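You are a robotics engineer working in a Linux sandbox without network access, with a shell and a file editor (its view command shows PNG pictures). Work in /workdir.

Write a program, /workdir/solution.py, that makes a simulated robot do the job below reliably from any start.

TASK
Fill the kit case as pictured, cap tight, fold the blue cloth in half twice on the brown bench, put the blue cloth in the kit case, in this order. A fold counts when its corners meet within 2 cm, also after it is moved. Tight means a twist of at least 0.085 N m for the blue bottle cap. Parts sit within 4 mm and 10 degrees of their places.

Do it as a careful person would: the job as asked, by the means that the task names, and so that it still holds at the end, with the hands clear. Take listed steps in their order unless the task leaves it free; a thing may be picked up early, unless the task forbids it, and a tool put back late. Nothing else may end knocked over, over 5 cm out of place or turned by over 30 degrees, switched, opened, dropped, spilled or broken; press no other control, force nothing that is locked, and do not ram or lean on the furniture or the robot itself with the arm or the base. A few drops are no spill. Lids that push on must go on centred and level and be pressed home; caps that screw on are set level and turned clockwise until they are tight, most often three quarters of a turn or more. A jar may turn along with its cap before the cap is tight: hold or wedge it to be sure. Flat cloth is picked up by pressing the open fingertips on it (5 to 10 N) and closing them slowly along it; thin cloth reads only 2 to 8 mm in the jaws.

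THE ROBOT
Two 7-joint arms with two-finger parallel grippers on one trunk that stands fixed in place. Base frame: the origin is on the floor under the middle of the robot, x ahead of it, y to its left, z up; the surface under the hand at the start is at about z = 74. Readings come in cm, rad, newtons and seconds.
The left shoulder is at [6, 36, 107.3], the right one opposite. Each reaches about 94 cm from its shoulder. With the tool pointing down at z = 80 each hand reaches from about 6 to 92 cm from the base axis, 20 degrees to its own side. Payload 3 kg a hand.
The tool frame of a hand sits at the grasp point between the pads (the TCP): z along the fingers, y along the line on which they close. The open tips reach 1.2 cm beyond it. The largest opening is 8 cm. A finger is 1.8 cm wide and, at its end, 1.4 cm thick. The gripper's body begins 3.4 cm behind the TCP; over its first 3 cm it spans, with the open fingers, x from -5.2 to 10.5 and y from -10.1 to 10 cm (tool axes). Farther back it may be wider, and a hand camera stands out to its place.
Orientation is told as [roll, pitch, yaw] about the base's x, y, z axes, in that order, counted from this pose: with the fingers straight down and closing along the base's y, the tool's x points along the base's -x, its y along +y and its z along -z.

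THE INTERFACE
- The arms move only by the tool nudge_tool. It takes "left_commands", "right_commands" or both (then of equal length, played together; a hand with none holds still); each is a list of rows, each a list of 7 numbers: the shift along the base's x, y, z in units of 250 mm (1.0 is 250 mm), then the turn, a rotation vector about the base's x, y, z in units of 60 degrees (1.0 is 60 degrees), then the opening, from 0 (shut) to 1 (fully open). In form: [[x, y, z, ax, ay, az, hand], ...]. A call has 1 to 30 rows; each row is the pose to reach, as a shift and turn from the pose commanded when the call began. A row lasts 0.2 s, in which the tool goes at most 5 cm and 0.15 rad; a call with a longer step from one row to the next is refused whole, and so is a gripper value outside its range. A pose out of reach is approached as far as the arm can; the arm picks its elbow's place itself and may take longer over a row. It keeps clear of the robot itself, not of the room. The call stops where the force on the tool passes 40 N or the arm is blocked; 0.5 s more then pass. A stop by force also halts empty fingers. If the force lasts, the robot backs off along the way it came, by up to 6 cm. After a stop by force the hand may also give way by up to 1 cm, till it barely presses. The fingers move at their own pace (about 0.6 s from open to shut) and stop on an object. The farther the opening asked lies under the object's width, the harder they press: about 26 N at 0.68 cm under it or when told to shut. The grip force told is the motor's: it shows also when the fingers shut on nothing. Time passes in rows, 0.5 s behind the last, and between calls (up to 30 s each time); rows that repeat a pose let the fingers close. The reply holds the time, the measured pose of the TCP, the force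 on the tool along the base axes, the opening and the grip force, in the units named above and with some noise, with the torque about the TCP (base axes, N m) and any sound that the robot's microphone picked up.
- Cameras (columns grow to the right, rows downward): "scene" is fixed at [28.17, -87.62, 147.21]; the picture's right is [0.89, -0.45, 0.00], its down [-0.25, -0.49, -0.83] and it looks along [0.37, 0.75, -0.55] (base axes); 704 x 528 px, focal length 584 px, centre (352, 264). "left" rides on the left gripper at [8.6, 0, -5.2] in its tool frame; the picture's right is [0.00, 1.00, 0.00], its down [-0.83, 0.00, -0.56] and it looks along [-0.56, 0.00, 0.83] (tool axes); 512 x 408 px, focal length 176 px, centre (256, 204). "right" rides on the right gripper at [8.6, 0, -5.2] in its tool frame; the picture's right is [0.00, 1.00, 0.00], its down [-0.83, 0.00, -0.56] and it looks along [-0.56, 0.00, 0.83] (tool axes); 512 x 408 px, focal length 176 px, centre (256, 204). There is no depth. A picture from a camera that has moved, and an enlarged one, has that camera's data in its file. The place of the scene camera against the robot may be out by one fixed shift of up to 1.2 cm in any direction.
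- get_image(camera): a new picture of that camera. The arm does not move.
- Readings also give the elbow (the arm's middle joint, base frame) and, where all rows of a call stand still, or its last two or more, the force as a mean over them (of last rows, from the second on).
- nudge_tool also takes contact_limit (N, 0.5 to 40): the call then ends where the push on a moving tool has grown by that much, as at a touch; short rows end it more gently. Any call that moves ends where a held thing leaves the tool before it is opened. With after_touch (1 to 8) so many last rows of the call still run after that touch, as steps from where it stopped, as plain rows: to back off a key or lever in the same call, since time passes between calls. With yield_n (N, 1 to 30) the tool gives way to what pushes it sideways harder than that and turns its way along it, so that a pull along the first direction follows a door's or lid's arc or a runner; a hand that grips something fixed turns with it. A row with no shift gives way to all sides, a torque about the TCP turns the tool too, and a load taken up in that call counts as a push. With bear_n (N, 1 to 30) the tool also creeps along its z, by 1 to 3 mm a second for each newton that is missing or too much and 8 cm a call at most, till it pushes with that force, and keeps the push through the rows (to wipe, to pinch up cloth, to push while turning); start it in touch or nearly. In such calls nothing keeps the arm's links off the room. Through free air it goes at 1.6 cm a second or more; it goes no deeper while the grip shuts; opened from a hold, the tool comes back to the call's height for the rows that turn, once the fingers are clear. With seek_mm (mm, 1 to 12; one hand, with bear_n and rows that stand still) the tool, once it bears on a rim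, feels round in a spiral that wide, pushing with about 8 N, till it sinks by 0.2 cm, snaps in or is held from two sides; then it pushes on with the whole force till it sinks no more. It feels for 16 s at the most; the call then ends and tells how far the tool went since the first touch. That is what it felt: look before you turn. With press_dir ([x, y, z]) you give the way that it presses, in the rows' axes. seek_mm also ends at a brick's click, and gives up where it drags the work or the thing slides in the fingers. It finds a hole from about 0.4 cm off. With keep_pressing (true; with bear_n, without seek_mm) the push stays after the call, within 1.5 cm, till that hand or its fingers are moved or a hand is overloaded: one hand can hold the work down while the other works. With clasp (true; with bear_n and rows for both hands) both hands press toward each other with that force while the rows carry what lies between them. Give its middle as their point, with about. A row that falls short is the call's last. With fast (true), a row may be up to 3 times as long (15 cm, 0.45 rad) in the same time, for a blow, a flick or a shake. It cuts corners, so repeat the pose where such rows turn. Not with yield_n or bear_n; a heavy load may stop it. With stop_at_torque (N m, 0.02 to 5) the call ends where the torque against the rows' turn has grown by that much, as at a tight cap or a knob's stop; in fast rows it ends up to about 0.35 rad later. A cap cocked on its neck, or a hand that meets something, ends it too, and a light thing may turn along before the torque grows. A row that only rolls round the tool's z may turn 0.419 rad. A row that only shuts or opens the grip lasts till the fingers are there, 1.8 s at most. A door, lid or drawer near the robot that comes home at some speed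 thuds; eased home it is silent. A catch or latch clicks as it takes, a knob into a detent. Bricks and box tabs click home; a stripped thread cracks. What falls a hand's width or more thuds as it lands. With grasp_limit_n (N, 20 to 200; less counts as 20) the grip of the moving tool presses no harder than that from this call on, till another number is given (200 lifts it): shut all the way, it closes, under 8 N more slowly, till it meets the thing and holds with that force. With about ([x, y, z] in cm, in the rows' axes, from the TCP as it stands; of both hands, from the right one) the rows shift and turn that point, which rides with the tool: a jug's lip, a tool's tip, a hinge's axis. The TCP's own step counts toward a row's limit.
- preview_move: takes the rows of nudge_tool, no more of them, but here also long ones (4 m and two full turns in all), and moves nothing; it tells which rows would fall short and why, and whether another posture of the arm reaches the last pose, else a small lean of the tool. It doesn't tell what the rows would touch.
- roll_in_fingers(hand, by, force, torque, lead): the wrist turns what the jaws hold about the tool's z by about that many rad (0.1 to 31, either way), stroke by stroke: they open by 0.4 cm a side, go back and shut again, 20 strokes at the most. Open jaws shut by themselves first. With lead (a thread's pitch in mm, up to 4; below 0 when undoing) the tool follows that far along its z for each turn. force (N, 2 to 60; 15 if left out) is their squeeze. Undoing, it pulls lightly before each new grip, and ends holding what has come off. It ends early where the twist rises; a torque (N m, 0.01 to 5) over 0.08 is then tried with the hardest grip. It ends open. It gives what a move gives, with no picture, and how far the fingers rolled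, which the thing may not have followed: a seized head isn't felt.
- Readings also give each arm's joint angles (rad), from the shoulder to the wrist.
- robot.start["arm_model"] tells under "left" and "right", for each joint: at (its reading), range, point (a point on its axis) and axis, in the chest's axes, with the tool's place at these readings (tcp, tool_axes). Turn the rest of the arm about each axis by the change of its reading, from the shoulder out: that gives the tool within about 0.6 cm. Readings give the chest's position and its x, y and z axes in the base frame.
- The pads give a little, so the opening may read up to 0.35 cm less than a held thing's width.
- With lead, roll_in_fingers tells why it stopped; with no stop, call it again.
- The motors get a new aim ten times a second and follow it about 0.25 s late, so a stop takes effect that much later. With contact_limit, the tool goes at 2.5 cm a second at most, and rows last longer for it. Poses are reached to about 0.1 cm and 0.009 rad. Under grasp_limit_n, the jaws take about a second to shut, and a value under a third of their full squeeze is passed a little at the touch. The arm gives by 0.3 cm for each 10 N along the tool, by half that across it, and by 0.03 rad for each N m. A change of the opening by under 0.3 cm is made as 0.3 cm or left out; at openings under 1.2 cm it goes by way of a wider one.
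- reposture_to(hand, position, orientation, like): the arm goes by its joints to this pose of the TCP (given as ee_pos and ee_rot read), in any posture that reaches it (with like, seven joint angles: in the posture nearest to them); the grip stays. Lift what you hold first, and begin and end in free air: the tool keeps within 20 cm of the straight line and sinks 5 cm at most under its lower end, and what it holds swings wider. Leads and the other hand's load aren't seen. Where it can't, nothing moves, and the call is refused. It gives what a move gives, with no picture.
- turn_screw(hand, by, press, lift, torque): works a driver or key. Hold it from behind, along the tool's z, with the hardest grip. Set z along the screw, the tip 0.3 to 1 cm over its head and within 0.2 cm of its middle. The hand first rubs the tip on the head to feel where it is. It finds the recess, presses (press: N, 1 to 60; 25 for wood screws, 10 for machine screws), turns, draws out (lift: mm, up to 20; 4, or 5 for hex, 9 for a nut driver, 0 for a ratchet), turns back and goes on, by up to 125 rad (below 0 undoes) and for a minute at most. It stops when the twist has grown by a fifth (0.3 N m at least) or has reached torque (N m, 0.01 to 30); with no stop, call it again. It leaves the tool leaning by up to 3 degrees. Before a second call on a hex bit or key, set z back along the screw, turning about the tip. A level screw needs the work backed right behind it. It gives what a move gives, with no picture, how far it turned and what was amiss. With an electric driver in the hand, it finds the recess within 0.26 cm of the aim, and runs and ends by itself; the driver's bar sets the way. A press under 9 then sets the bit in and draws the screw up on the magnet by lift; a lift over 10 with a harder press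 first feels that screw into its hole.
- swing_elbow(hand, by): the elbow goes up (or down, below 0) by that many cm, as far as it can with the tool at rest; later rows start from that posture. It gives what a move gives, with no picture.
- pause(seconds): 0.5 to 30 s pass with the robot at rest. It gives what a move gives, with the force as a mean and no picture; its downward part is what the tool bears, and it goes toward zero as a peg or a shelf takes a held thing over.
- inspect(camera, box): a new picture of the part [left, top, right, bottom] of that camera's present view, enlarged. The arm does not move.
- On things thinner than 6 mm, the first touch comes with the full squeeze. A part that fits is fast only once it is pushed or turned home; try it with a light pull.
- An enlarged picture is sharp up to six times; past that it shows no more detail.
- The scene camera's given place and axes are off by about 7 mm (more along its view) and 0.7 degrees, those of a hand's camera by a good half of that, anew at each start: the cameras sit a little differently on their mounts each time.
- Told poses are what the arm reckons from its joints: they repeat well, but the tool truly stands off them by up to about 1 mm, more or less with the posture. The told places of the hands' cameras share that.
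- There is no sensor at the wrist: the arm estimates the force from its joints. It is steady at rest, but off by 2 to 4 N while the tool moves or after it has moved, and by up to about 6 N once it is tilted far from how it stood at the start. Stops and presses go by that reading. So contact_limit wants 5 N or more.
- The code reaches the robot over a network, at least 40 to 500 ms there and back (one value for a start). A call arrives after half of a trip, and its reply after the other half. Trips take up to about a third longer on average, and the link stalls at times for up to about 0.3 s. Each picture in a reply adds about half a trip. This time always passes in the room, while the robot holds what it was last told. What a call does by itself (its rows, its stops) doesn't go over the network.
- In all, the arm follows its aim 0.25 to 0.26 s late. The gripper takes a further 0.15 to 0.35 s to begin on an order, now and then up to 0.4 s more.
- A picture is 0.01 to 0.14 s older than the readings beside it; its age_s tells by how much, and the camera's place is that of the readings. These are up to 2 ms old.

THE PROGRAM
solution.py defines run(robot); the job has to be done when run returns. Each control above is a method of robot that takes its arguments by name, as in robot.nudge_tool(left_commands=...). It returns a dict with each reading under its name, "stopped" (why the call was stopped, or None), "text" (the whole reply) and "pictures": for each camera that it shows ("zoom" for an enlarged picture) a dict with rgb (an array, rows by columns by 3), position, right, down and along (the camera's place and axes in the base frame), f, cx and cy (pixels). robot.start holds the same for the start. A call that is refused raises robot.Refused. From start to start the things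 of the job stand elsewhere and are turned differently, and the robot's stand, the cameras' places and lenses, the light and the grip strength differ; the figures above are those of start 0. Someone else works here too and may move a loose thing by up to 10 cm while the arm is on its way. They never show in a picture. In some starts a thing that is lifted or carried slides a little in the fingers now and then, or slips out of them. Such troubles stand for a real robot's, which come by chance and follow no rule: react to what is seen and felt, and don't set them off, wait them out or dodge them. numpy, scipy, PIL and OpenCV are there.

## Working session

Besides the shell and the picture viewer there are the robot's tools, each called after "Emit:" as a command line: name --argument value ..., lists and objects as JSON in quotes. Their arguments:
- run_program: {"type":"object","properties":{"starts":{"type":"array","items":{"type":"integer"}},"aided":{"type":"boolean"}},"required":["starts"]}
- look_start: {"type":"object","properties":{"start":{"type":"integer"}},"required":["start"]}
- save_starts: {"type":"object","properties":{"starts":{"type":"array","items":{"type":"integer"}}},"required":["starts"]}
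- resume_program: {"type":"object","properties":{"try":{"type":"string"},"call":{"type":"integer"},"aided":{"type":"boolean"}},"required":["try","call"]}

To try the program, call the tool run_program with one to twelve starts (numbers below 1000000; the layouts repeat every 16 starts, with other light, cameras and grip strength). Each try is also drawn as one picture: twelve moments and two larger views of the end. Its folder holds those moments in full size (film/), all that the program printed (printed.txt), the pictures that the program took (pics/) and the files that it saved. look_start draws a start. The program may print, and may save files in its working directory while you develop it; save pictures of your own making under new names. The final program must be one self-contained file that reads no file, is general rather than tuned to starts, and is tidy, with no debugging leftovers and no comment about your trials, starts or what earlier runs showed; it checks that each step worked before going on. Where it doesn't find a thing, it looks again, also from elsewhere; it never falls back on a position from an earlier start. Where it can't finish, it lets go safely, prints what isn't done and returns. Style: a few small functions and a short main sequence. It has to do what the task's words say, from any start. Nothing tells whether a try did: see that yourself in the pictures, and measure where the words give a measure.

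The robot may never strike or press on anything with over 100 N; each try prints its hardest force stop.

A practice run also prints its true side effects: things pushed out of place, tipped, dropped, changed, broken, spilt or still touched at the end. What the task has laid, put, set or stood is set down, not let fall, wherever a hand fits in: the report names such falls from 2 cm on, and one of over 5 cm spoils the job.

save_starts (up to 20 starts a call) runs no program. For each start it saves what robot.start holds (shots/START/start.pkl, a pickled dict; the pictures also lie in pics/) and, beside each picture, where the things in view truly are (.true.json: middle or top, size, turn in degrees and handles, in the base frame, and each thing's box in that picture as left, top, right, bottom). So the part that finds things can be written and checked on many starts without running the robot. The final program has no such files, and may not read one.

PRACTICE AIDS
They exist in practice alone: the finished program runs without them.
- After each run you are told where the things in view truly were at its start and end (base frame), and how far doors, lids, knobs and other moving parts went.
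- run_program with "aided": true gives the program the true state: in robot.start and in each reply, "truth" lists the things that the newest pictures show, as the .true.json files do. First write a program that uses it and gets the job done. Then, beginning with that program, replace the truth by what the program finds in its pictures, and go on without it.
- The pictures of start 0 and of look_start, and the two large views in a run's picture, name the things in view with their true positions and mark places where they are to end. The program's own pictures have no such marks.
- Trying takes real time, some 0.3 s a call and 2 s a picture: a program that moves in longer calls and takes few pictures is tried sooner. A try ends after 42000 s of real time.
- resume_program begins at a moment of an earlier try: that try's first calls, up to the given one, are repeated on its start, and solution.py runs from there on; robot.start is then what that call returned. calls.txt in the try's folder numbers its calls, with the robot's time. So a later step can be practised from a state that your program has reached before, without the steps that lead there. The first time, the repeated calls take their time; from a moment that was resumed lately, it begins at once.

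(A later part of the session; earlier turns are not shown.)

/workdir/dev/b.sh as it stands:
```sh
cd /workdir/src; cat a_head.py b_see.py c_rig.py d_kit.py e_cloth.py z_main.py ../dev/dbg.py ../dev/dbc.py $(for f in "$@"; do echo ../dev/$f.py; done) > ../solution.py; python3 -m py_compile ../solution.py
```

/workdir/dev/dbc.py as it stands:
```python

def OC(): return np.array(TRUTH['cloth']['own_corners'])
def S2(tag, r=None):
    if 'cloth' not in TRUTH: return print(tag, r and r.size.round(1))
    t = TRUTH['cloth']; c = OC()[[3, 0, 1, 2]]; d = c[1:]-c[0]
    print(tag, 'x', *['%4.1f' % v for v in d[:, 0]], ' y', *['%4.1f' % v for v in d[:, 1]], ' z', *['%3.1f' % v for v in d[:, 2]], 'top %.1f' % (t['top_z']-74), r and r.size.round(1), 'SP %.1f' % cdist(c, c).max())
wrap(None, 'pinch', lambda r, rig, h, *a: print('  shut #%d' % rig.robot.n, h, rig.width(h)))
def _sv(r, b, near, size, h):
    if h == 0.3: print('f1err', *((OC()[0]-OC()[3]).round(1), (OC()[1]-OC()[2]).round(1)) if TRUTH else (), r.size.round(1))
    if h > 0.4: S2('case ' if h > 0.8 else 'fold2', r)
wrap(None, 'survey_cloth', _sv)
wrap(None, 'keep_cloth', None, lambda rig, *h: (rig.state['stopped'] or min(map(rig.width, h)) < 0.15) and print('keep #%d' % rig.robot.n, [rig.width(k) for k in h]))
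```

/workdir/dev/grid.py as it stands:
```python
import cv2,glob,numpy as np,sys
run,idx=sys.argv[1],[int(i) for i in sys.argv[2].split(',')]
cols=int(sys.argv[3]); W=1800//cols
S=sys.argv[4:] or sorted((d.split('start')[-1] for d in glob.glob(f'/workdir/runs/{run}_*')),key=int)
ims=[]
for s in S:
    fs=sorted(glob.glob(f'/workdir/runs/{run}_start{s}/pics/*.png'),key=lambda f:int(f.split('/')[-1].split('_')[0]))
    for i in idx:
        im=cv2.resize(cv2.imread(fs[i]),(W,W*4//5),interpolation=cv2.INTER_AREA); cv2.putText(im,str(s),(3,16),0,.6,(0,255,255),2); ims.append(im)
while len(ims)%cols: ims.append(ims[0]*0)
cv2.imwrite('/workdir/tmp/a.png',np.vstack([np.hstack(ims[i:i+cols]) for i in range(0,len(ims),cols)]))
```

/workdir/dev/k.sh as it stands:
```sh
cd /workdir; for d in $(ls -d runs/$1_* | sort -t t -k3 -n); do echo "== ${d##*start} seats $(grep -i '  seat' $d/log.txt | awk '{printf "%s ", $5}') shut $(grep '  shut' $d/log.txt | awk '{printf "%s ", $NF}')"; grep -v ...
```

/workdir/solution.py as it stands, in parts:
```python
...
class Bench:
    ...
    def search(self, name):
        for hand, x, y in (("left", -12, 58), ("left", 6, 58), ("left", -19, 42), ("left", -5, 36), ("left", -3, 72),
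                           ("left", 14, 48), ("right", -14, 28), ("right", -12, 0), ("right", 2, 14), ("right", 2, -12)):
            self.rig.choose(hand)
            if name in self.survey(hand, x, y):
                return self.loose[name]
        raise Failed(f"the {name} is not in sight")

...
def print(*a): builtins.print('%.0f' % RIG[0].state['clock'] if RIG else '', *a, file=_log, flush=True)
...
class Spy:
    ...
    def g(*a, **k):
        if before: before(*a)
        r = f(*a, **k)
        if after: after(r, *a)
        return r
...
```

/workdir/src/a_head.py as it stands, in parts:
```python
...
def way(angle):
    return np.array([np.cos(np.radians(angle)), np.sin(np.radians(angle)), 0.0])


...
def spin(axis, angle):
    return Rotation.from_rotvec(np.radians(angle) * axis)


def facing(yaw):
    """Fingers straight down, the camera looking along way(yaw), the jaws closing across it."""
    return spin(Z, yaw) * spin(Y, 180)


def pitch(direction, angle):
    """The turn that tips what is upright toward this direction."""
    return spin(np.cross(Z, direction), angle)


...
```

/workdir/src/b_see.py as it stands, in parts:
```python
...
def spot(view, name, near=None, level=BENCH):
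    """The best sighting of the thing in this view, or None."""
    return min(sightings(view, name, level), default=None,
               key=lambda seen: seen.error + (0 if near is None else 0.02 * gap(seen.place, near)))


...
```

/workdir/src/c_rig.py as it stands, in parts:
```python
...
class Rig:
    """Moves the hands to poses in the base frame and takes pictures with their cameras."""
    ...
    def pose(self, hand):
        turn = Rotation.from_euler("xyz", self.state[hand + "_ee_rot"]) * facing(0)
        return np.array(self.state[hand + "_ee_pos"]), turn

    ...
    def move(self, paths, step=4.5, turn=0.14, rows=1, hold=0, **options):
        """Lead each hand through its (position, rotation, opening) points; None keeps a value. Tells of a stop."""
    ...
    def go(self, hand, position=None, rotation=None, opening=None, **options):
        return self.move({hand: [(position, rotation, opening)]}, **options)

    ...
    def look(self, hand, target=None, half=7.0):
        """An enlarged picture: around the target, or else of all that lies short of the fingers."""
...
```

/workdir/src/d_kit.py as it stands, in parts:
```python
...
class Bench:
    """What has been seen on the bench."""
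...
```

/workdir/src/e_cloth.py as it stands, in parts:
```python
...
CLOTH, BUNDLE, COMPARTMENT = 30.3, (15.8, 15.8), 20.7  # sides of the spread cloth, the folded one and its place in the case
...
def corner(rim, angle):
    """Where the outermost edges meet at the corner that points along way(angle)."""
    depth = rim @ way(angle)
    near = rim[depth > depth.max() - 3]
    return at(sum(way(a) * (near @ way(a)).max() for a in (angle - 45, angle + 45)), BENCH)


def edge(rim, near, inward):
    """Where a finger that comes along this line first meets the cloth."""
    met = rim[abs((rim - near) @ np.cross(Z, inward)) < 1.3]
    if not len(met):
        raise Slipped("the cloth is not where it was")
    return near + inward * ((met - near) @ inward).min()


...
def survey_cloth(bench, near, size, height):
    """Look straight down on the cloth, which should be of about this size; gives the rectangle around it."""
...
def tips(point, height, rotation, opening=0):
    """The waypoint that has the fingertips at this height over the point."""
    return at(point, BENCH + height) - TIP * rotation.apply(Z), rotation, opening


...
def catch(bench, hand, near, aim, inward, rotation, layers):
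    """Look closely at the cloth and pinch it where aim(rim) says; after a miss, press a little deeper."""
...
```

```bash
cd /workdir && sh dev/k.sh 071 | grep -v "heard.*\(click\|snap\)" | awk '/^fold2/{if(p){p=0;print}else p=1;next}{print}' | cut -c1-130
```

```text
== 3 seats 1 1 3 1 1  shut 0.22 0.2 0.31 0.41 
Trying again: the cap is not in the fingers.
  NOT PACKED cap [72.6, 36.7, 74.8] tilt 0 yaw 68.0
  HOLD #99 cap [ 0.04  0.02 -0.  ] -4.0 true [-0.1   0.06  0.01] 0
STOP #183 stopped in row 19 (right hand): the held thing left the tool; the commanded pose is now the measured one
Trying again: the pot is not in the fingers.
  NOT PACKED pot [42.0, -2.9, 76.2] tilt 2 yaw 87.0
f1err [ 0.  -0.1  0.3] [0.  0.6 0.2] [15.7 31. ]
fold2 x -0.2  0.2  0.6  y  0.0  2.4  2.0  z 0.1 0.5 0.5 top 3.0 [15.9 16.3] SP 2.5
case  x -0.3 -0.4 -1.4  y -0.1  1.4 -1.0  z 0.0 0.9 0.7 top 4.8 [15.7 15.9] SP 2.6
The job is done.
== 209 seats  shut 
STOP #69 stopped in row 9 (right hand): the held thing left the tool; the commanded pose is now the measured one
Trying again: the bottle is not in the fingers.
  NOT PACKED bottle [68.4, 12.4, 75.8] tilt 90 yaw 74.0
search #77 bottle [ 2.71 -0.89]
locate #83 left bottle [-3.5   0.93] -16 LYING -17
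Trying again: the hand cannot get at the bottle.
  NOT PACKED bottle [68.4, 12.4, 75.8] tilt 90 yaw 74.0
search #93 bottle [ 2.78 -0.73]
locate #99 left bottle [-3.46  1.03] -17 LYING -18
Trying again: the hand cannot get at the bottle.
  NOT PACKED bottle [68.4, 12.4, 75.8] tilt 90 yaw 74.0
search #109 bottle [ 2.7  -0.89]
locate #115 left bottle [-3.48  1.03] -17 LYING -17
Trying again: the hand cannot get at the bottle.
  NOT PACKED bottle [68.4, 12.4, 75.8] tilt 90 yaw 74.0
search #125 bottle [ 2.68 -1.01]
locate #132 left bottle [-3.46  1.04] -17 LYING -17
Trying again: the hand cannot get at the bottle.
  NOT PACKED bottle [68.4, 12.4, 75.8] tilt 90 yaw 74.0
search #145 bottle [-3.56  1.84]
locate #153 left bottle [-3.51  1.  ] -16 LYING -16
Trying again: the hand cannot get at the bottle.
  NOT PACKED bottle [68.4, 12.4, 75.8] tilt 90 yaw 74.0
search #165 bottle [ 2.73 -0.79]
locate #171 left bottle [-3.53  0.91] -15 LYING -16
Trying again: the hand cannot get at the bottle.
  NOT PACKED bottle [68.4, 12.4, 75.8] tilt 90 yaw 74.0
search #181 bottle [ 2.77 -0.72]
locate #187 left bottle [-3.43  1.21] -19 LYING -19
Trying again: the hand cannot get at the bottle.
  NOT PACKED bottle [68.4, 12.4, 75.8] tilt 90 yaw 74.0
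search #197 bottle [ 2.73 -0.77]
locate #203 left bottle [-3.43  1.16] -18 LYING -19
Trying again: the hand cannot get at the bottle.
  NOT PACKED bottle [68.4, 12.4, 75.8] tilt 90 yaw 74.0
search #213 bottle [ 2.77 -0.69]
locate #219 left bottle [-3.45  1.12] -18 LYING -18
Trying again: the hand cannot get at the bottle.
  NOT PACKED bottle [68.4, 12.4, 75.8] tilt 90 yaw 74.0
Stopped, as the bottle is not in its place. Not done: filling the case, the first fold, the second fold, putting the cloth in the 
== 228 seats 1 20 5 1 1  shut 0.24 0.24 0.34 0.33 
  HOLD #108 cap [-0.15 -0.05  0.  ] -4.333333333333334 true [-0.17 -0.03  0.  ] 1
  SEAT cap True 20 [83.07 83.08 82.18] [0.03 0.  ] 1.20
  SEAT pot True 5 [80.66 80.77 78.45] [ 0.11 -0.11] 0.70
  HOLD #387 brush [-4.85 -0.03 -2.15] 48.333333333333336 true [ 0.09 -0.1  -0.02] 0
locate #395 right brush [-4.48  0.09] -1 LYING -1
locate #401 left brush [-4.41  0.19] -1 LYING -1
f1err [-0.4  0.1  0. ] [-0.6  1.   0.1] [15.5 31.3]
fold2 x -0.6 -0.2  0.6  y  0.5  0.5  0.0  z 0.0 0.8 0.6 top 2.8 [15.5 15.7] SP 1.4
case  x -1.2 -0.3  0.0  y  0.1  0.1 -1.3  z 0.0 0.8 0.8 top 4.6 [15.6 14.6] SP 2.0
The job is done.
== 229 seats 1 3 7 1 1  shut 0.22 0.22 0.89 0.37 
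STOP #47 stopped in row 5 (right hand): the held thing left the tool; the commanded pose is now the measured one
Trying again: the bottle is not in the fingers.
  NOT PACKED bottle [51.8, 21.6, 77.6] tilt 0 yaw 174.0
STOP #172 stopped in row 5 (left hand): the held thing left the tool; the commanded pose is now the measured one
Trying again: the pot is not in the fingers.
  NOT PACKED pot [71.6, 29.1, 76.1] tilt 0 yaw -115.0
  SEAT pot True 7 [80.65 80.76 78.46] [ 0.02 -0.02] 0.60
  HOLD #282 lid [0.   0.02 0.48] 0.0 true [-0.09  0.04  0.51] 1
f1err [-0.2  0.1  0.1] [-0.2  0.8  0.1] [15.6 31.2]
fold2 x -0.4 -0.2  0.4  y  0.3  0.7  0.1  z 0.1 0.9 0.7 top 2.4 [15.7 15.6] SP 1.2
case  x -0.9 -0.4 -0.1  y  0.1  0.2 -1.1  z 0.0 0.9 0.8 top 4.9 [15.1 15.1] SP 1.6
The job is done.
== 236 seats 1 3 1 2 1  shut 0.22 0.2 0.78 0.36 
STOP #61 stopped in row 9 (right hand): the held thing left the tool; the commanded pose is now the measured one
Trying again: the bottle is not in the fingers.
  NOT PACKED bottle [46.6, 6.9, 77.7] tilt 0 yaw -28.0
  HOLD #109 cap [-0.02 -0.1  -0.  ] -4.0 true [-0.03  0.06 -0.01] 1
  HOLD #252 brush [ 0.2  -0.02  0.31] -1.6666666666666667 true [0.22 0.05 0.28] 1
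f1err [0.  0.2 0.2] [-0.8  1.3  0.1] [15.5 31.3]
fold2 x -0.2  0.2  1.1  y  0.5  0.9  0.2  z 0.1 0.8 0.5 top 3.0 [15.6 16.1] SP 1.4
case  x -0.8  0.2  0.3  y  0.0  0.4 -1.1  z 0.0 0.8 0.7 top 4.7 [15.4 15.1] SP 1.7
The job is done.
== 238 seats 1 1 1 1 1  shut 0.03 0.18 0.24 0.84 0.33 
Trying again: the lid is not in the fingers.
  NOT PACKED lid [31.2, 29.3, 74.5] tilt 0 yaw -54.0
f1err [1.5 0.3 0.3] [0.  1.3 0.1] [15.7 31.2]
fold2 x  0.9 -0.6 -0.4  y  0.4  0.0 -0.3  z 0.0 0.4 0.5 top 3.3 [16.  16.2] SP 1.6
case  x  0.0 -0.4 -0.4  y  0.3  0.0 -1.1  z 0.1 0.5 0.6 top 4.6 [15.5 15. ] SP 1.5
The job is done.
== 256 seats 1 3 2 1 1  shut 0.23 0.23 0.35 0.35 
  tight False [ 59.68 -15.41  81.48]
Trying again: the lid is not in the fingers.
  NOT PACKED lid [50.0, 40.4, 74.5] tilt 0 yaw 81.0
f1err [0.3 0.3 0.1] [-0.4  0.9  0. ] [15.6 31.3]
fold2 x -0.1  0.1  0.5  y  0.4  2.0  1.0  z 0.1 0.6 0.6 top 3.0 [16.1 16.2] SP 2.1
case  x -0.4  0.1  0.0  y  0.2  1.6  0.4  z 0.5 0.9 0.7 top 5.0 [15.6 15.5] SP 1.8
The job is done.
== 258 seats 1 1 3 2 1  shut 0.22 0.22 0.97 0.39 
STOP #114 stopped in row 11 (right hand): the force on the tool passed its limit at 40 N (the readings are from after the stop); t
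  HOLD #211 brush [-0.13  0.14  0.32] 1.0 true [-0.02  0.01  0.01] 1
f1err [-0.4  0.1  0.1] [-0.6  0.8  0. ] [15.4 31.3]
fold2 x -0.6 -0.3  0.4  y  0.1  1.5  0.9  z 0.1 0.8 0.5 top 3.5 [15.5 15.9] SP 1.7
case  x -0.9 -0.5 -0.1  y -0.1  1.4  0.3  z 0.1 0.8 0.6 top 4.7 [15.1 15.5] SP 1.7
The job is done.
== 262 seats 1 2 1 1 1  shut 0.2 0.22 0.42 0.48 
STOP #44 stopped in row 12 (right hand): the held thing left the tool; the commanded pose is now the measured one
Trying again: the bottle is not in the fingers.
  NOT PACKED bottle [45.7, 7.4, 77.7] tilt 0 yaw 110.0
locate #164 right lid NONE lid [74.7, 17.6, 74.5] tilt 0 yaw -156.0
STOP #172 stopped in row 3 (left hand): the force on the tool passed its limit at 40 N (the readings are from after the stop); the
Trying again: the hand cannot get at the lid.
  NOT PACKED lid [74.7, 17.6, 74.5] tilt 0 yaw -156.0
  HOLD #242 brush [-0.36  0.08  0.45] 3.0 true [-0.1   0.01  0.2 ] 1
f1err [-0.3  0.1  0. ] [0.1 0.7 0.1] [15.5 31.2]
fold2 x -0.5 -0.4  0.0  y  0.4  1.5  0.8  z 0.1 0.7 0.7 top 2.4 [15.6 16. ] SP 1.7
case  x -0.5  0.0  0.3  y  0.2  1.6  0.3  z 0.1 0.9 0.6 top 4.5 [15.2 15.8] SP 1.8
The job is done.
== 263 seats 1 3 1 1 2  shut 0.22 0.22 0.26 0.45 
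search #32 brush [1.65 0.29]
f1err [-0.3  0.4  0. ] [-0.5  1.2  0.1] [15.4 31.1]
fold2 x -0.5 -0.3  0.4  y  0.5  0.5  0.3  z 0.0 0.9 0.6 top 2.7 [15.6 15.9] SP 1.1
case  x -0.7 -0.5  0.3  y  0.1 -0.2  0.1  z 0.1 0.7 0.5 top 4.3 [15.3 14.3] SP 1.1
The job is done.
== 269 seats 1 1 1 1 1  shut 0.24 0.24 0.33 0.33 
f1err [-0.1  0.1  0.2] [0.4 0.7 0.2] [15.7 31.1]
fold2 x -0.3  0.1 -0.1  y  0.3  1.0  0.1  z 0.1 0.6 0.7 top 2.8 [15.8 16. ] SP 1.2
case  x -1.0 -0.5 -0.8  y -0.1  0.0 -1.6  z 0.2 0.7 0.7 top 4.4 [15.1 15.4] SP 1.9
The job is done.
== 271 seats 1 8 1 2 1  shut 0.21 0.21 0.34 0.34 
  SEAT cap True 8 [83.08 83.1  82.18] [0.02 0.  ] 1.20
  tight False [ 49.56 -25.5   81.29]
f1err [-0.2  0.2  0.3] [0.  0.7 0.1] [15.5 31.1]
fold2 x -0.4  1.0  0.2  y  0.4  1.1  0.3  z 0.1 0.5 0.7 top 2.8 [15.8 15.8] SP 1.6
case  x -1.1 -0.2 -0.5  y  0.0  0.0 -1.4  z 0.0 0.8 0.7 top 4.3 [15.  15.2] SP 1.7
The job is done.
```

```bash
cd /workdir && for r in $(ls runs | cut -d_ -f1 | sort -u); do n=$(cat runs/${r}_*/log.txt 2>/dev/null | grep -c "case "); [ $n -gt 0 ] && echo "$r n=$n $(cat runs/${r}_*/log.txt | grep -h variant | cut -d' ' -f3- | sort -u | tr '\n' ' ' | tr -d "' " | cut -c1-260) SP: $(cat runs/${r}_*/log.txt | grep "case " | awk '{printf "%s ", $NF}' | cut -c1-80)"; done; grep -n "^def " dev/g2.py dev/e_cloth_v1.py | cut -c1-120
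```

```text
023 n=6 0,20,0.3)0,20,1.5)0,8,0.3)1.5,20,0.3)1.5,8,1.5) SP: 20.1 2.5 2.9 5.0 2.3 2.6 
026 n=12 3.5),(M,3))3.5),(corner,3))3.5),(crease,8,7.5))3.5),(end,5,7))3.5),(end,6.5,5))3.5),(vertex,3))6),(M,3))6),(corner,3))6),(crease,8,7.5))6),(end,5,7))6),(end,6.5,5))6),(vertex,3)) SP: 7.1 7.2 6.3 2.9 2.3 2.9 3.7 6.5 2.2 2.7 4.4 2.6 
027 n=12 2.2),(end,5,7,12,1.5))2.2),(end,6.5,7,12,1.5))2.2),(free,5,4.5,0,1))2.2),(free,5,7,12,1.5))2.2),(free,5,7,25,3.8))2.2),(free,6.5,7,12,1.5))3.5),(end,5,7,12,1.5))3.5),(end,6.5,7,12,1.5))3.5),(free,5,4.5,0,1))3.5),(free,5,7,12,1.5))3.5),(free,5,7,25,3.8))3.5),(f SP: 8.7 13.5 8.4 17.3 2.3 10.0 12.1 9.9 9.4 8.5 12.1 14.9 
037 n=6 {}{}(diag,3.5,5){}{}(diag,3.5,8){}{}(end,2,5,6){}{}(end,2,8) SP: 6.8 6.1 7.4 4.8 20.1 4.6 
038 n=11 {skew:-1,side:0.1}{}(4.7,3.5){skew:-1,side:0.1}{}(4.7,5.5){skew:-1,side:0.1}{}(4.7,7.5){skew:-1,side:0.1}{}(6.7,3.5){skew:-1,side:0.1}{}(6.7,5.5){skew:-1,side:0.1}{}(6.7,7.5) SP: 2.0 6.5 12.2 8.6 4.2 5.3 1.7 12.2 2.6 10.7 2.7 
040 n=3 {rel:2,ahead:4.6,skew:-4,wide:0.3,side:0.1}{}(5,0,(3.5,9)){rel:2,ahead:4.6,skew:-4,wide:0.3,side:0.1}{}(5,0,(5,14)){rel:2,ahead:4.6,skew:-4,wide:0.3,side:0.1}{}(7,0,(3.5,9)){rel:2,ahead:4.6,skew:-4,wide:0.3,side:0.1}{}(7,0,(5,14)){rel:2,ahead:4.6}{}(5,0,(3.5,9 SP: 14.1 24.0 9.0 
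041 n=1  SP: 12.6 
043 n=1  SP: 1.5 
048 n=11 {H3:3.5,lean3:-25}{H3:3.5}{O3:6.5,H3:2.5}{s3:6,H3:2.5}{s3:9,H3:2.5}{skew:-5,wide:0.3,H3:3.5,lean3:-25}{skew:-5,wide:0.3,H3:3.5}{skew:-5,wide:0.3,O3:6.5,H3:2.5}{skew:-5,wide:0.3,s3:6,H3:2.5}{skew:-5,wide:0.3,s3:9,H3:2.5}{skew:-5,wide:0.3}{} SP: 1.5 1.8 8.2 1.8 1.7 1.3 1.8 0.7 1.7 1.6 2.5 
050 n=11 {s2:5.5}{s2:6.5} SP: 1.1 1.4 0.9 9.8 1.2 3.4 1.7 4.8 2.3 3.6 1.8 
051 n=4  SP: 2.0 2.2 1.8 1.6 
064 n=6  SP: 1.5 2.1 1.6 1.8 1.4 1.8 
068 n=12  SP: 1.8 1.5 1.3 1.7 1.5 2.0 1.6 1.8 1.8 1.5 2.3 1.6 
069 n=4  SP: 2.3 2.3 2.3 1.9 
070 n=4  SP: 2.0 2.0 1.9 2.1 
071 n=11  SP: 2.0 1.6 1.7 1.5 1.8 1.7 1.8 1.1 1.9 1.7 2.6 
dev/g2.py:3:def OC(): return np.array(TRUTH['cloth']['own_corners'])
dev/g2.py:4:def S2(tag):
dev/g2.py:8:def rim(view, z=BENCH + 0.1):
dev/g2.py:12:def corners(points):
dev/g2.py:16:def box_corner(points, angle, span=3):
dev/g2.py:20:def tips(point, height, rotation, opening=0):
dev/g2.py:23:def pinch(rig, edges, d, rotations, O, tilt=1, depth=0.1, tag=''):
dev/g2.py:34:def overview(bench):
dev/g2.py:41:def fold1(bench, c, s=2.5, O=4.5, ahead=5.0, H=3.2, lean=30, wide=0, side=0, skew=0, rel=0, e0=-0.4):
dev/g2.py:67:def flip(bench, ends, s=8, O=5, more=0, e=-0.4, dx=0):
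dev/g2.py:83:def survey_bundle(rig, middle, tag, level=BENCH):
dev/g2.py:88:def pat(rig, p, level=BENCH, inset=2.8):
dev/g2.py:93:def stow(bench, p, O, s, tilt=None, lean=25, H=3.2, depth=0.25, e=-0.5):
dev/g2.py:114:def scene(rig, point, half=18):
dev/e_cloth_v1.py:9:def area(rim):
dev/e_cloth_v1.py:13:def cloth_rim(bench, hand, target=None, height=0.1):
dev/e_cloth_v1.py:25:def corner(rim, angle):
dev/e_cloth_v1.py:32:def edge(rim, near, inward):
dev/e_cloth_v1.py:43:def survey_cloth(bench, near, z, height=0.1):
dev/e_cloth_v1.py:53:def tips(point, height, rotation, opening=0):
dev/e_cloth_v1.py:58:def touch(rig, hand, point, rotation, opening):
dev/e_cloth_v1.py:68:def pinch(rig, hand, outside, inward, rotation, span, depth=0.0):
dev/e_cloth_v1.py:81:def keep_cloth(rig, hand, layers):
dev/e_cloth_v1.py:86:def find_flat_cloth(bench):
dev/e_cloth_v1.py:105:def fold_toward_robot(bench):
dev/e_cloth_v1.py:135:def fold_leftward(bench, ends):
dev/e_cloth_v1.py:157:def pat(rig, point, yaw, level):
dev/e_cloth_v1.py:161:def stow(bench, bundle):
```

```bash
cd /workdir && python3 dev/grid.py 071 -5,-2,-1 6 3 256 228 263
```

```text
(no output)
```

View /workdir/tmp/a.png

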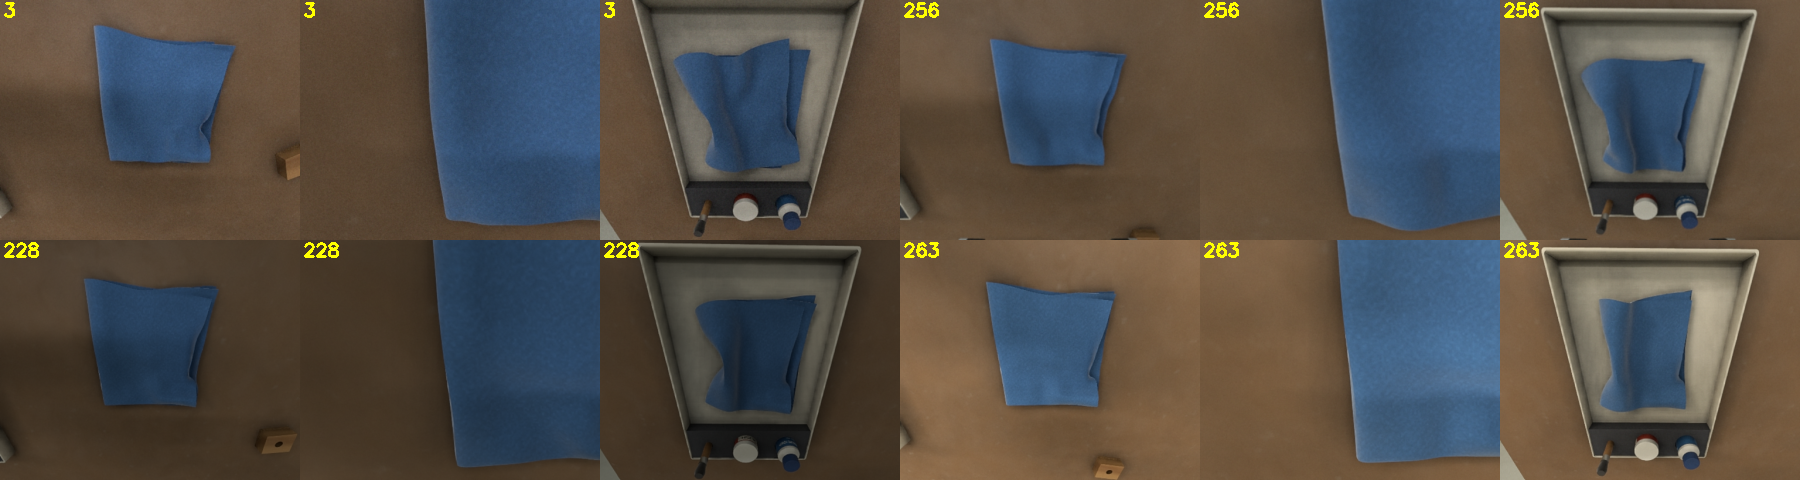

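```bash
cd /workdir && cat > dev/d.py <<'EOF'
import sys,glob,re,numpy as np
def P(l): 
    m=re.search(r' x (.*) y (.*) z (.*) top (\S+) .*SP (\S+)',l); return [np.array(g.split(),float) for g in m.groups()]
f=lambda a:' '.join('%4.1f'%v for v in a); rows=[]
for run in sys.argv[1:]:
  for d in glob.glob(f'/workdir/runs/{run}_*'):
    L=open(d+'/log.txt').read().split('\n'); v=''.join(l.split('variant')[1] for l in L if 'variant' in l).replace("'",'').replace(' ','')
    S=[l for l in L if ' SP ' in l]; C=[l for l in S if 'case' in l]; B=[l for l in S if 'case' not in l]; sh=' '.join(l.split()[-1] for l in L if '  shut' in l)
    ex=' '.join(l[:70] for l in L if 'FAIL' in l or 'STOP' in l or 'Stopped' in l and 'cloth' in l) if v else ''
    if not C or not B: rows.append(f"{v} {d.split('start')[1]} -- {sh} {ex}"); continue
    b,c=P(B[-1]),P(C[-1]); rows.append(f"{v} {d.split('start')[1]} B x{f(b[0])} y{f(b[1])} SP{b[4][0]} | dx{f(c[0]-b[0])} dy{f(c[1]-b[1])} top{c[3][0]} SP{c[4][0]} w {sh[-9:]} {ex}")
print('\n'.join(sorted(rows)))
EOF
python3 dev/d.py 048 050; grep -h "^P = " runs/048*/solution.py runs/050*/solution.py | sort -u; sed -n '/^def stow/,/^def run/p' $(ls -d runs/048* | head -1)/solution.py
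```

```text
{H3:3.5,lean3:-25} 44 B x 0.2  0.5  0.2 y 0.0  0.2  0.4 SP0.7 | dx 0.0  0.0  0.1 dy 0.0 -0.3 -0.2 top5.4 SP0.7 w 0.35 0.41 
{H3:3.5} 20 B x-0.1 -0.2 -0.9 y 0.1 -0.4 -1.7 SP2.0 | dx 0.0  0.1  0.2 dy 0.0  0.3  0.2 top4.9 SP1.8 w 0.55 0.47 
{O3:6.5,H3:2.5} 62 B x 0.5  1.5  0.5 y-0.2  0.0 -1.2 SP1.6 | dx 0.0  0.0  0.2 dy 0.1  0.0 -0.2 top4.1 SP1.7 w 0.32 0.41 
{s2:5.5} 126 B x 1.2  1.0 -5.6 y 0.8 -0.1 -19.3 SP21.2 | dx-0.2  2.2  4.1 dy-0.9 -0.9 10.8 top4.9 SP9.8 w 1.16 0.29 
{s2:5.5} 17 -- 0.23 0.05 106 FAILED the cloth is not in the fingers
{s2:5.5} 18 B x 0.4  0.2  1.4 y 1.2  0.4  0.2 SP1.6 | dx-1.7 -1.1 -1.2 dy-1.1 -2.5 -3.2 top4.3 SP3.4 w 0.26 0.36 
{s2:5.5} 21 B x 0.2  0.1  1.1 y 0.6  0.7  0.5 SP1.3 | dx-1.2  0.6 -0.1 dy-2.1 -2.0 -1.7 top5.5 SP4.8 w 0.27 0.42 
{s2:5.5} 26 B x-0.4  0.2  1.5 y 0.6  0.6  0.4 SP2.0 | dx-0.4  0.1 -0.3 dy-0.7 -0.8 -1.6 top3.5 SP2.3 w 0.27 0.38 
{s2:5.5} 31 B x 0.5  0.3  1.2 y 0.5  0.2 -2.8 SP3.5 | dx-0.8  0.5 -1.1 dy-0.5 -0.1 -0.4 top4.3 SP3.6 w 0.27 0.68 
{s2:6.5} 1 B x 1.7  0.2  0.7 y 1.1  0.1  0.7 SP2.0 | dx-1.1 -0.5 -0.8 dy-1.0 -0.5 -0.5 top4.3 SP1.1 w 0.27 0.42 
{s2:6.5} 10 B x 0.2  2.0  1.0 y 0.6  0.5  0.0 SP2.1 | dx-0.9 -1.6 -0.8 dy-0.5 -0.3 -0.9 top4.7 SP1.4 w 0.26 0.35 
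{s2:6.5} 110 B x 0.6  0.4  1.1 y 0.7  0.4  0.8 SP1.5 | dx-0.4 -0.1 -0.3 dy-0.7 -0.5 -0.7 top5.2 SP0.9 w 0.28 0.43 
{s2:6.5} 15 B x 0.4  0.3  0.7 y 0.8  0.4  0.1 SP1.0 | dx-0.9 -0.4 -0.5 dy-0.8 -0.6 -0.9 top4.2 SP1.2 w 0.26 0.32 
{s2:6.5} 2 B x-0.5 -0.5  0.3 y 0.5  0.5  0.4 SP1.1 | dx-0.5  0.1 -0.4 dy-0.4 -0.3 -1.5 top4.4 SP1.7 w 1.02 0.39 
{s2:6.5} 5 B x 0.0 -0.1  0.2 y 0.8  0.7  0.1 SP1.1 | dx-0.4  0.4  0.2 dy-0.7 -0.7 -1.6 top4.0 SP1.8 w 0.38 0.53 134 STOP #68 stopped in row 13 (left hand): the force on the tool pass
{s3:6,H3:2.5} 64 B x-0.5  0.2 -0.2 y 0.1  0.3 -0.9 SP1.3 | dx 0.1  0.2  0.8 dy 0.0 -0.1 -0.2 top4.6 SP1.6 w  0.32 0.4 
{s3:9,H3:2.5} 84 B x-0.5 -0.2 -0.8 y-0.9 -1.1 -2.1 SP2.4 | dx-0.1  0.0  0.3 dy-0.1  0.0 -0.2 top3.9 SP2.5 w 0.49 0.38 
{skew:-5,wide:0.3,H3:3.5,lean3:-25} 128 -- 0.23 0.0 108 FAILED the cloth is not in the fingers
{skew:-5,wide:0.3,H3:3.5} 126 B x-1.7  5.6 -0.6 y 0.0 -3.7 -1.3 SP8.2 | dx 0.0  0.0  0.0 dy 0.0  0.0 -0.2 top4.8 SP8.2 w 0.49 0.39 
{skew:-5,wide:0.3,O3:6.5,H3:2.5} 148 B x-1.2 -0.3 -0.8 y 0.3  1.8  0.1 SP2.0 | dx 0.1 -0.1  0.3 dy-0.3 -0.3 -0.4 top4.1 SP1.8 w 0.35 0.38 
{skew:-5,wide:0.3,s3:6,H3:2.5} 172 B x-0.6 -0.1 -1.0 y-0.5 -0.2 -1.5 SP2.0 | dx 0.0  0.0  0.5 dy 0.1  0.0  0.0 top4.8 SP1.7 w 0.44 0.35 
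{skew:-5,wide:0.3,s3:9,H3:2.5} 183 B x-0.9  0.3 -0.3 y-0.4  0.0 -0.3 SP1.3 | dx 0.1  0.1  0.1 dy-0.1 -0.1 -0.1 top4.7 SP1.3 w  0.3 0.46 
{skew:-5,wide:0.3} 108 B x-0.9 -0.2  0.0 y 0.2  0.3 -0.9 SP1.7 | dx 0.0  0.0  0.0 dy 0.0 -0.1 -0.2 top4.5 SP1.8 w 0.35 0.41 
{} 0 B x-0.1  0.5 -0.1 y 0.1  0.2 -1.1 SP1.4 | dx 0.0  0.0  0.1 dy 0.0  0.0 -0.1 top4.5 SP1.5 w 0.38 0.38 
P = dict(ahead=5.2, skew=-3, side=0.7, wide=0, more=0.3, t2=1.5, d2=0.12, s3=7.5, O3=8, d3=0.2, H3=1, lean3=0, pat=1)
P = dict(s2=6.5, ahead=4.9, skew=-3, side=0.9, wide=0, more=0.7, t2=1.5, d2=0.12, s3=7.5, O3=8, d3=0.2, H3=1, lean3=0, pat=1)
def stow(bench, bundle):
    """Take the bundle at its last crease, trail its loose edges over the rim and lay it on the case's floor."""
    rig, u, v = bench.rig, way(bundle.yaw), way(bundle.yaw + 90)
    near = corner(bundle.rim, bundle.yaw + 135) + P['s3'] * u - CLOTH / 2 * v
    rig.travel("right", at(near + 3 * u, 86), bundle.yaw, 8)
    near = edge(cloth_rim(bench, "right", near, 0.8), near, v)
    pin = pinch(rig, "right", near - 0.3 * v, v, facing(bundle.yaw), P['O3'], P['d3'])
    yaw = bench.foam.yaw
    home, rotation, trail = bench.foam.place - 13.35 * way(yaw), facing(yaw), way(yaw + 90)
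    end, length = home + spin(Z, yaw - bundle.yaw).apply(pin - bundle.middle), 15.5 - P['O3']
    rig.move({"right": [tips(pin, 3, facing(bundle.yaw)), tips(pin + length / 3 * v, length + 4, facing(bundle.yaw)),
                        tips(end + (length + 8) * trail, length + 4, rotation)]}, step=1.5)
    keep_cloth(rig, "right", 4)
    H = P['H3'] + 0.4; rotation2 = pitch(trail, -P['lean3']) * rotation
    rig.move({"right": [tips(end + (length + 4) * trail, 6, rotation), tips(end + 5 * trail, 5, rotation),
                        tips(end + trail, H + 0.6, rotation2), tips(end, H, rotation2)]}, step=1.2)
    rig.go("right", *tips(end - 3 * trail, H, rotation2, 7), rows=4, hold=2)
    rig.go("right", *tips(end - 3 * trail, 12, rotation, 7), step=1.5)
    return survey_cloth(bench, home, 94, 0.9)


def run(robot):
```

```bash
cd /workdir && for s in 0 64 44 62 183; do grep -E "SP|shut" runs/048_start$s/log.txt | tail -5| cut -c1-100; done
```

```text
155 fold2 x  0.1  0.2  0.1  y  0.4  0.3 -0.1  z 0.1 0.7 0.8 top 3.1 [15.7 15.3] SP 0.9
162   pat x  0.1  0.1  0.1  y  0.4  0.3 -0.1  z 0.1 0.6 0.7 top 3.1 [15.7 15.3] SP 0.8
177   shut #84 right 0.38
193 case  x -0.1  0.5  0.0  y  0.1  0.2 -1.2  z 0.1 0.9 0.9 top 4.5 [15.1 14.4] SP 1.5
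200   pat x -0.1  0.5 -0.1  y  0.1  0.2 -1.1  z 0.1 0.9 0.9 top 3.4 [15.  14.8] SP 1.4
143 fold2 x -0.2  0.1  0.8  y  0.4  0.2 -0.4  z 0.0 1.2 1.0 top 4.3 [15.5 15.4] SP 1.6
149   pat x -0.2  0.1  0.8  y  0.4  0.2 -0.4  z 0.0 1.1 0.8 top 4.3 [15.5 15.5] SP 1.5
163   shut #83 right 0.4
178 case  x -0.4  0.4  0.6  y  0.1  0.2 -1.1  z 0.3 0.8 0.8 top 4.6 [15.9 14.5] SP 1.6
185   pat x -0.5  0.2 -0.2  y  0.1  0.3 -0.9  z 0.2 0.7 0.8 top 3.1 [15.2 14.9] SP 1.3
152 fold2 x  0.3  0.3  0.0  y  0.3  0.0 -0.3  z 0.0 0.9 1.1 top 3.0 [16.2 16.1] SP 1.3
158   pat x  0.3  0.1  0.0  y  0.3  0.0 -0.2  z 0.0 0.6 0.7 top 3.0 [16.3 16. ] SP 0.9
172   shut #85 right 0.41
187 case  x  0.2  0.5  0.3  y  0.0 -0.1  0.2  z 0.1 0.4 0.6 top 5.4 [16.3 14.8] SP 0.7
194   pat x  0.2  0.5  0.2  y  0.0  0.2  0.4  z 0.1 0.3 0.5 top 4.3 [15.9 14.8] SP 0.7
144 fold2 x  0.5  0.3  0.1  y  0.5  0.4 -0.1  z 0.0 0.7 0.8 top 3.1 [15.9 16.2] SP 1.1
151   pat x  0.5  0.2  0.1  y  0.5  0.4 -0.1  z 0.0 0.6 0.7 top 3.1 [16.  16.1] SP 1.0
164   shut #84 right 0.41
179 case  x  0.5  1.5  0.7  y -0.1  0.0 -1.4  z 0.1 0.7 0.6 top 4.1 [15.7 15.4] SP 1.7
186   pat x  0.5  1.5  0.5  y -0.2  0.0 -1.2  z 0.1 0.6 0.7 top 3.8 [15.7 15.4] SP 1.6
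174 fold2 x -0.4  0.6  0.3  y  0.0  0.8  0.2  z 0.0 0.6 0.7 top 3.4 [15.9 16. ] SP 1.4
180   pat x -0.4  0.6  0.3  y  0.0  0.8  0.2  z 0.0 0.5 0.6 top 3.4 [16.2 15.7] SP 1.4
195   shut #92 right 0.46
211 case  x -0.8  0.4 -0.2  y -0.5 -0.1 -0.4  z 0.1 0.5 0.6 top 4.7 [15.9 14.6] SP 1.3
219   pat x -0.9  0.3 -0.3  y -0.4  0.0 -0.3  z 0.1 0.5 0.6 top 4.3 [16.4 14.9] SP 1.3
```

```bash
cd /workdir && for r in 068_start252 068_start246 068_start240 068_start250 068_start243 068_start248; do echo $r $(grep inspect runs/$r/calls.txt | tail -4 | cut -d' ' -f1); done
cat > dev/h5.py <<'EOF'

RUN = int(re.findall(r'(\d+)_start', os.getcwd())[-1])
def peek(rig, tag):
    rig.robot.get_image(camera='scene') if 0 else rig.look('right', rig.pose('right')[0] - 2 * Z, 12)
    c = OC()[[3, 0, 1, 2]]; print(tag, c[0], *(c[1:] - c[0]).T)
def run(robot):
    rig = Rig(robot); bench = Bench(rig); bench.foam = spot(rig.look('right'), 'foam')
    yaw, bundle = bench.foam.yaw, survey_cloth(bench, bench.foam.place + (-14, 38, 0), BUNDLE, 0.5)
    u, v, taken = way(bundle.yaw), way(bundle.yaw + 90), facing(bundle.yaw); print(OC()[3])
    near = corner(bundle.rim, bundle.yaw + 135) + CLOTH / 4 * u - CLOTH / 2 * v
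    pin = catch(bench, "right", near, lambda rim: edge(rim, near, v) - 0.3 * v, v, taken, 4); peek(rig, 'pinched')
    home, rotation, trail = bench.foam.place - 13.35 * way(yaw), facing(yaw), way(yaw + 90)
    end = home + spin(Z, yaw - bundle.yaw).apply(pin - bundle.middle) - P['far'] * trail
    rig.move({"right": [tips(pin, 3, taken)]}, step=1.5); peek(rig, 'up3')
    rig.move({"right": [tips(pin + 2.5 * v, 11.5, taken), tips(end + 16.5 * trail, 11.5, rotation)]}, step=1.5); peek(rig, 'hang')
    H = P['H3'] + 0.4; leaning = pitch(trail, P['lean3']) * rotation
    rig.move({"right": [tips(end + 12.5 * trail, 6, rotation), tips(end + 5 * trail, 5, rotation)]}, step=1.2); peek(rig, 'rim')
    rig.move({"right": [tips(end + trail, H + 0.6, leaning), tips(end, H, leaning)]}, step=1.2); peek(rig, 'down')
    rig.go("right", *tips(end - 3 * trail, H, leaning, 7), rows=4, hold=2)
    rig.go("right", *tips(end - 3 * trail, 12, rotation, 7), step=1.5); peek(rig, 'free')
EOF
sh dev/b.sh h0 h5
```

```text
068_start252 93 95 97 108
068_start246 101 103 105 116
068_start240 93 97 99 112
068_start250 93 96 98 110
068_start243 99 103 105 118
068_start248 91 93 95 106
```

Emit:
resume_program --try "068_start252" --call 92 --aided true

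```text
start 252: the program crashed; ended at 197 s after 6 calls; force stops 0; side effects: none; picture: runs/072_start252/film.png
truly, at the start (base frame, cm): silver dip bottle middle [64.6, 27.9, 77.6], turned -18.0 degrees; red polish pot middle [48.7, 21.5, 76.1], turned 161.0 degrees; round brush middle [70.7, 20.5, 79.2], turned 67.0 degrees; blue bottle cap middle [58.5, 32.6, 74.8], turned -101.0 degrees; white pot lid middle [44.9, 28.4, 74.5], turned -148.0 degrees; blue cloth middle [49.7, -7.0, 74.0], its own corners [[31.3, 5.4, 74.1], [37.2, -24.3, 74.1], [67.1, -18.9, 74.1], [61.2, 10.8, 74.1]], 100% lying open; brown bench top [64.0, -7.0, 74.0], turned -90.0 degrees; kit case top [46.0, -37.0, 74.4], turned -90.0 degrees; brush block middle [70.7, 20.5, 75.2], turned -113.0 degrees; kit case middle [49.0, -37.0, 75.5], turned -90.0 degrees; care kit leaflet middle [84.4, -12.3, 87.3], turned -87.0 degrees
truly, at the end (base frame, cm): silver dip bottle middle [64.6, 27.9, 77.6], turned -18.0 degrees; red polish pot middle [48.7, 21.5, 76.1], turned 161.0 degrees; round brush middle [70.7, 20.5, 79.2], turned 67.0 degrees; blue bottle cap middle [58.5, 32.6, 74.8], turned -101.0 degrees; white pot lid middle [44.9, 28.4, 74.5], turned -148.0 degrees; blue cloth middle [44.7, 1.6, 74.5], its own corners [[38.1, 9.1, 74.7], [37.8, 9.0, 74.9], [38.1, 8.5, 75.0], [37.9, 9.1, 74.1]], 27% lying open; brown bench top [64.0, -7.0, 74.0], turned -90.0 degrees; kit case top [46.0, -37.0, 74.4], turned -90.0 degrees; kit case middle [49.0, -37.0, 75.5], turned -90.0 degrees; brush block middle [70.7, 20.5, 75.2], turned -113.0 degrees; care kit leaflet middle [84.4, -12.3, 87.3], turned -87.0 degrees
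Traceback (most recent call last):
  File "solution.py", line 1246, in run
    pin = catch(bench, "right", near, lambda rim: edge(rim, near, v) - 0.3 * v, v, taken, 4); peek(rig, 'pinched')
  File "solution.py", line 1013, in catch
    outside = aim(cloth_rim(bench, hand, near, height))
                  ~~~~~~~~~^^^^^^^^^^^^^^^^^^^^^^^^^^^
  File "solution.py", line 936, in cloth_rim
    view = bench.rig.look(hand, target, 9)
  File "solution.py", line 453, in look
    u, v, w = self.robot.start["pictures"][hand]["f"] * at(ray, half) / max(ray[2], 5)
              ~~~~~~~~~~~~~~~~~~~~~~~~~~~~^^^^^^
KeyError: 'right'
```

Emit:
resume_program --try "068_start246" --call 100 --aided true

```text
start 246: the program crashed; ended at 229 s after 6 calls; force stops 1, the hardest at 48 N; side effects: none; picture: runs/073_start246/film.png
truly, at the start (base frame, cm): silver dip bottle middle [42.4, 17.3, 77.6], turned 95.0 degrees; red polish pot middle [47.6, 25.9, 76.1], turned 19.0 degrees; round brush middle [65.8, 28.7, 79.2], turned 113.0 degrees; blue bottle cap middle [33.7, 19.5, 74.8], turned 112.0 degrees; white pot lid middle [74.8, 17.6, 74.5], turned -156.0 degrees; blue cloth middle [42.4, -1.1, 74.0], its own corners [[26.3, 14.2, 74.1], [27.1, -16.1, 74.1], [57.5, -15.8, 74.1], [56.7, 14.4, 74.1]], 100% lying open; brown bench top [59.0, -2.0, 74.0], turned -90.0 degrees; kit case top [41.0, -32.0, 74.4], turned -90.0 degrees; care kit leaflet middle [77.3, -9.7, 87.3], turned -85.0 degrees; brush block middle [65.8, 28.7, 75.2], turned -67.0 degrees; kit case middle [44.0, -32.0, 75.5], turned -90.0 degrees
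truly, at the end (base frame, cm): silver dip bottle middle [42.4, 17.3, 77.6], turned 94.0 degrees; red polish pot middle [47.6, 25.9, 76.1], turned 19.0 degrees; round brush middle [65.8, 28.7, 79.2], turned 113.0 degrees; blue bottle cap middle [33.7, 19.5, 74.8], turned 112.0 degrees; white pot lid middle [74.8, 17.6, 74.5], turned -156.0 degrees; blue cloth middle [40.9, 5.3, 74.5], its own corners [[34.4, 12.4, 74.5], [34.0, 12.4, 74.5], [33.3, 11.8, 74.5], [33.2, 12.0, 74.1]], 28% lying open; brown bench top [59.0, -2.0, 74.0], turned -90.0 degrees; kit case top [41.0, -32.0, 74.4], turned -90.0 degrees; kit case middle [44.0, -32.0, 75.5], turned -90.0 degrees; care kit leaflet middle [77.3, -9.7, 87.3], turned -85.0 degrees; brush block middle [65.8, 28.7, 75.2], turned -67.0 degrees
Traceback (most recent call last):
  File "solution.py", line 1246, in run
    pin = catch(bench, "right", near, lambda rim: edge(rim, near, v) - 0.3 * v, v, taken, 4); peek(rig, 'pinched')
  File "solution.py", line 1013, in catch
    outside = aim(cloth_rim(bench, hand, near, height))
                  ~~~~~~~~~^^^^^^^^^^^^^^^^^^^^^^^^^^^
  File "solution.py", line 936, in cloth_rim
    view = bench.rig.look(hand, target, 9)
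  File "solution.py", line 453, in look
    u, v, w = self.robot.start["pictures"][hand]["f"] * at(ray, half) / max(ray[2], 5)
              ~~~~~~~~~~~~~~~~~~~~~~~~~~~~^^^^^^
KeyError: 'right'
```

```bash
cd /workdir && sh dev/k.sh 072; sh dev/k.sh 073; python3 dev/grid.py '07[23]' -6,-5,-4,-3,-2,-1 6 2>&1 | tail -1
```

```text
== 252 seats  shut 
fold2 x  0.2 -0.1  0.2  y  0.0 -0.1 -0.6  z 0.6 0.8 0.9 top 4.1 [15.3 15.2] SP 1.1
[37.9  9.1 74.1]
== 246 seats  shut 
fold2 x  1.2  0.8  0.1  y  0.4  0.4 -0.2  z 0.4 0.4 0.4 top 3.3 [16.1 15.6] SP 1.3
[33.2 12.  74.1]
IndexError: list index out of range
```

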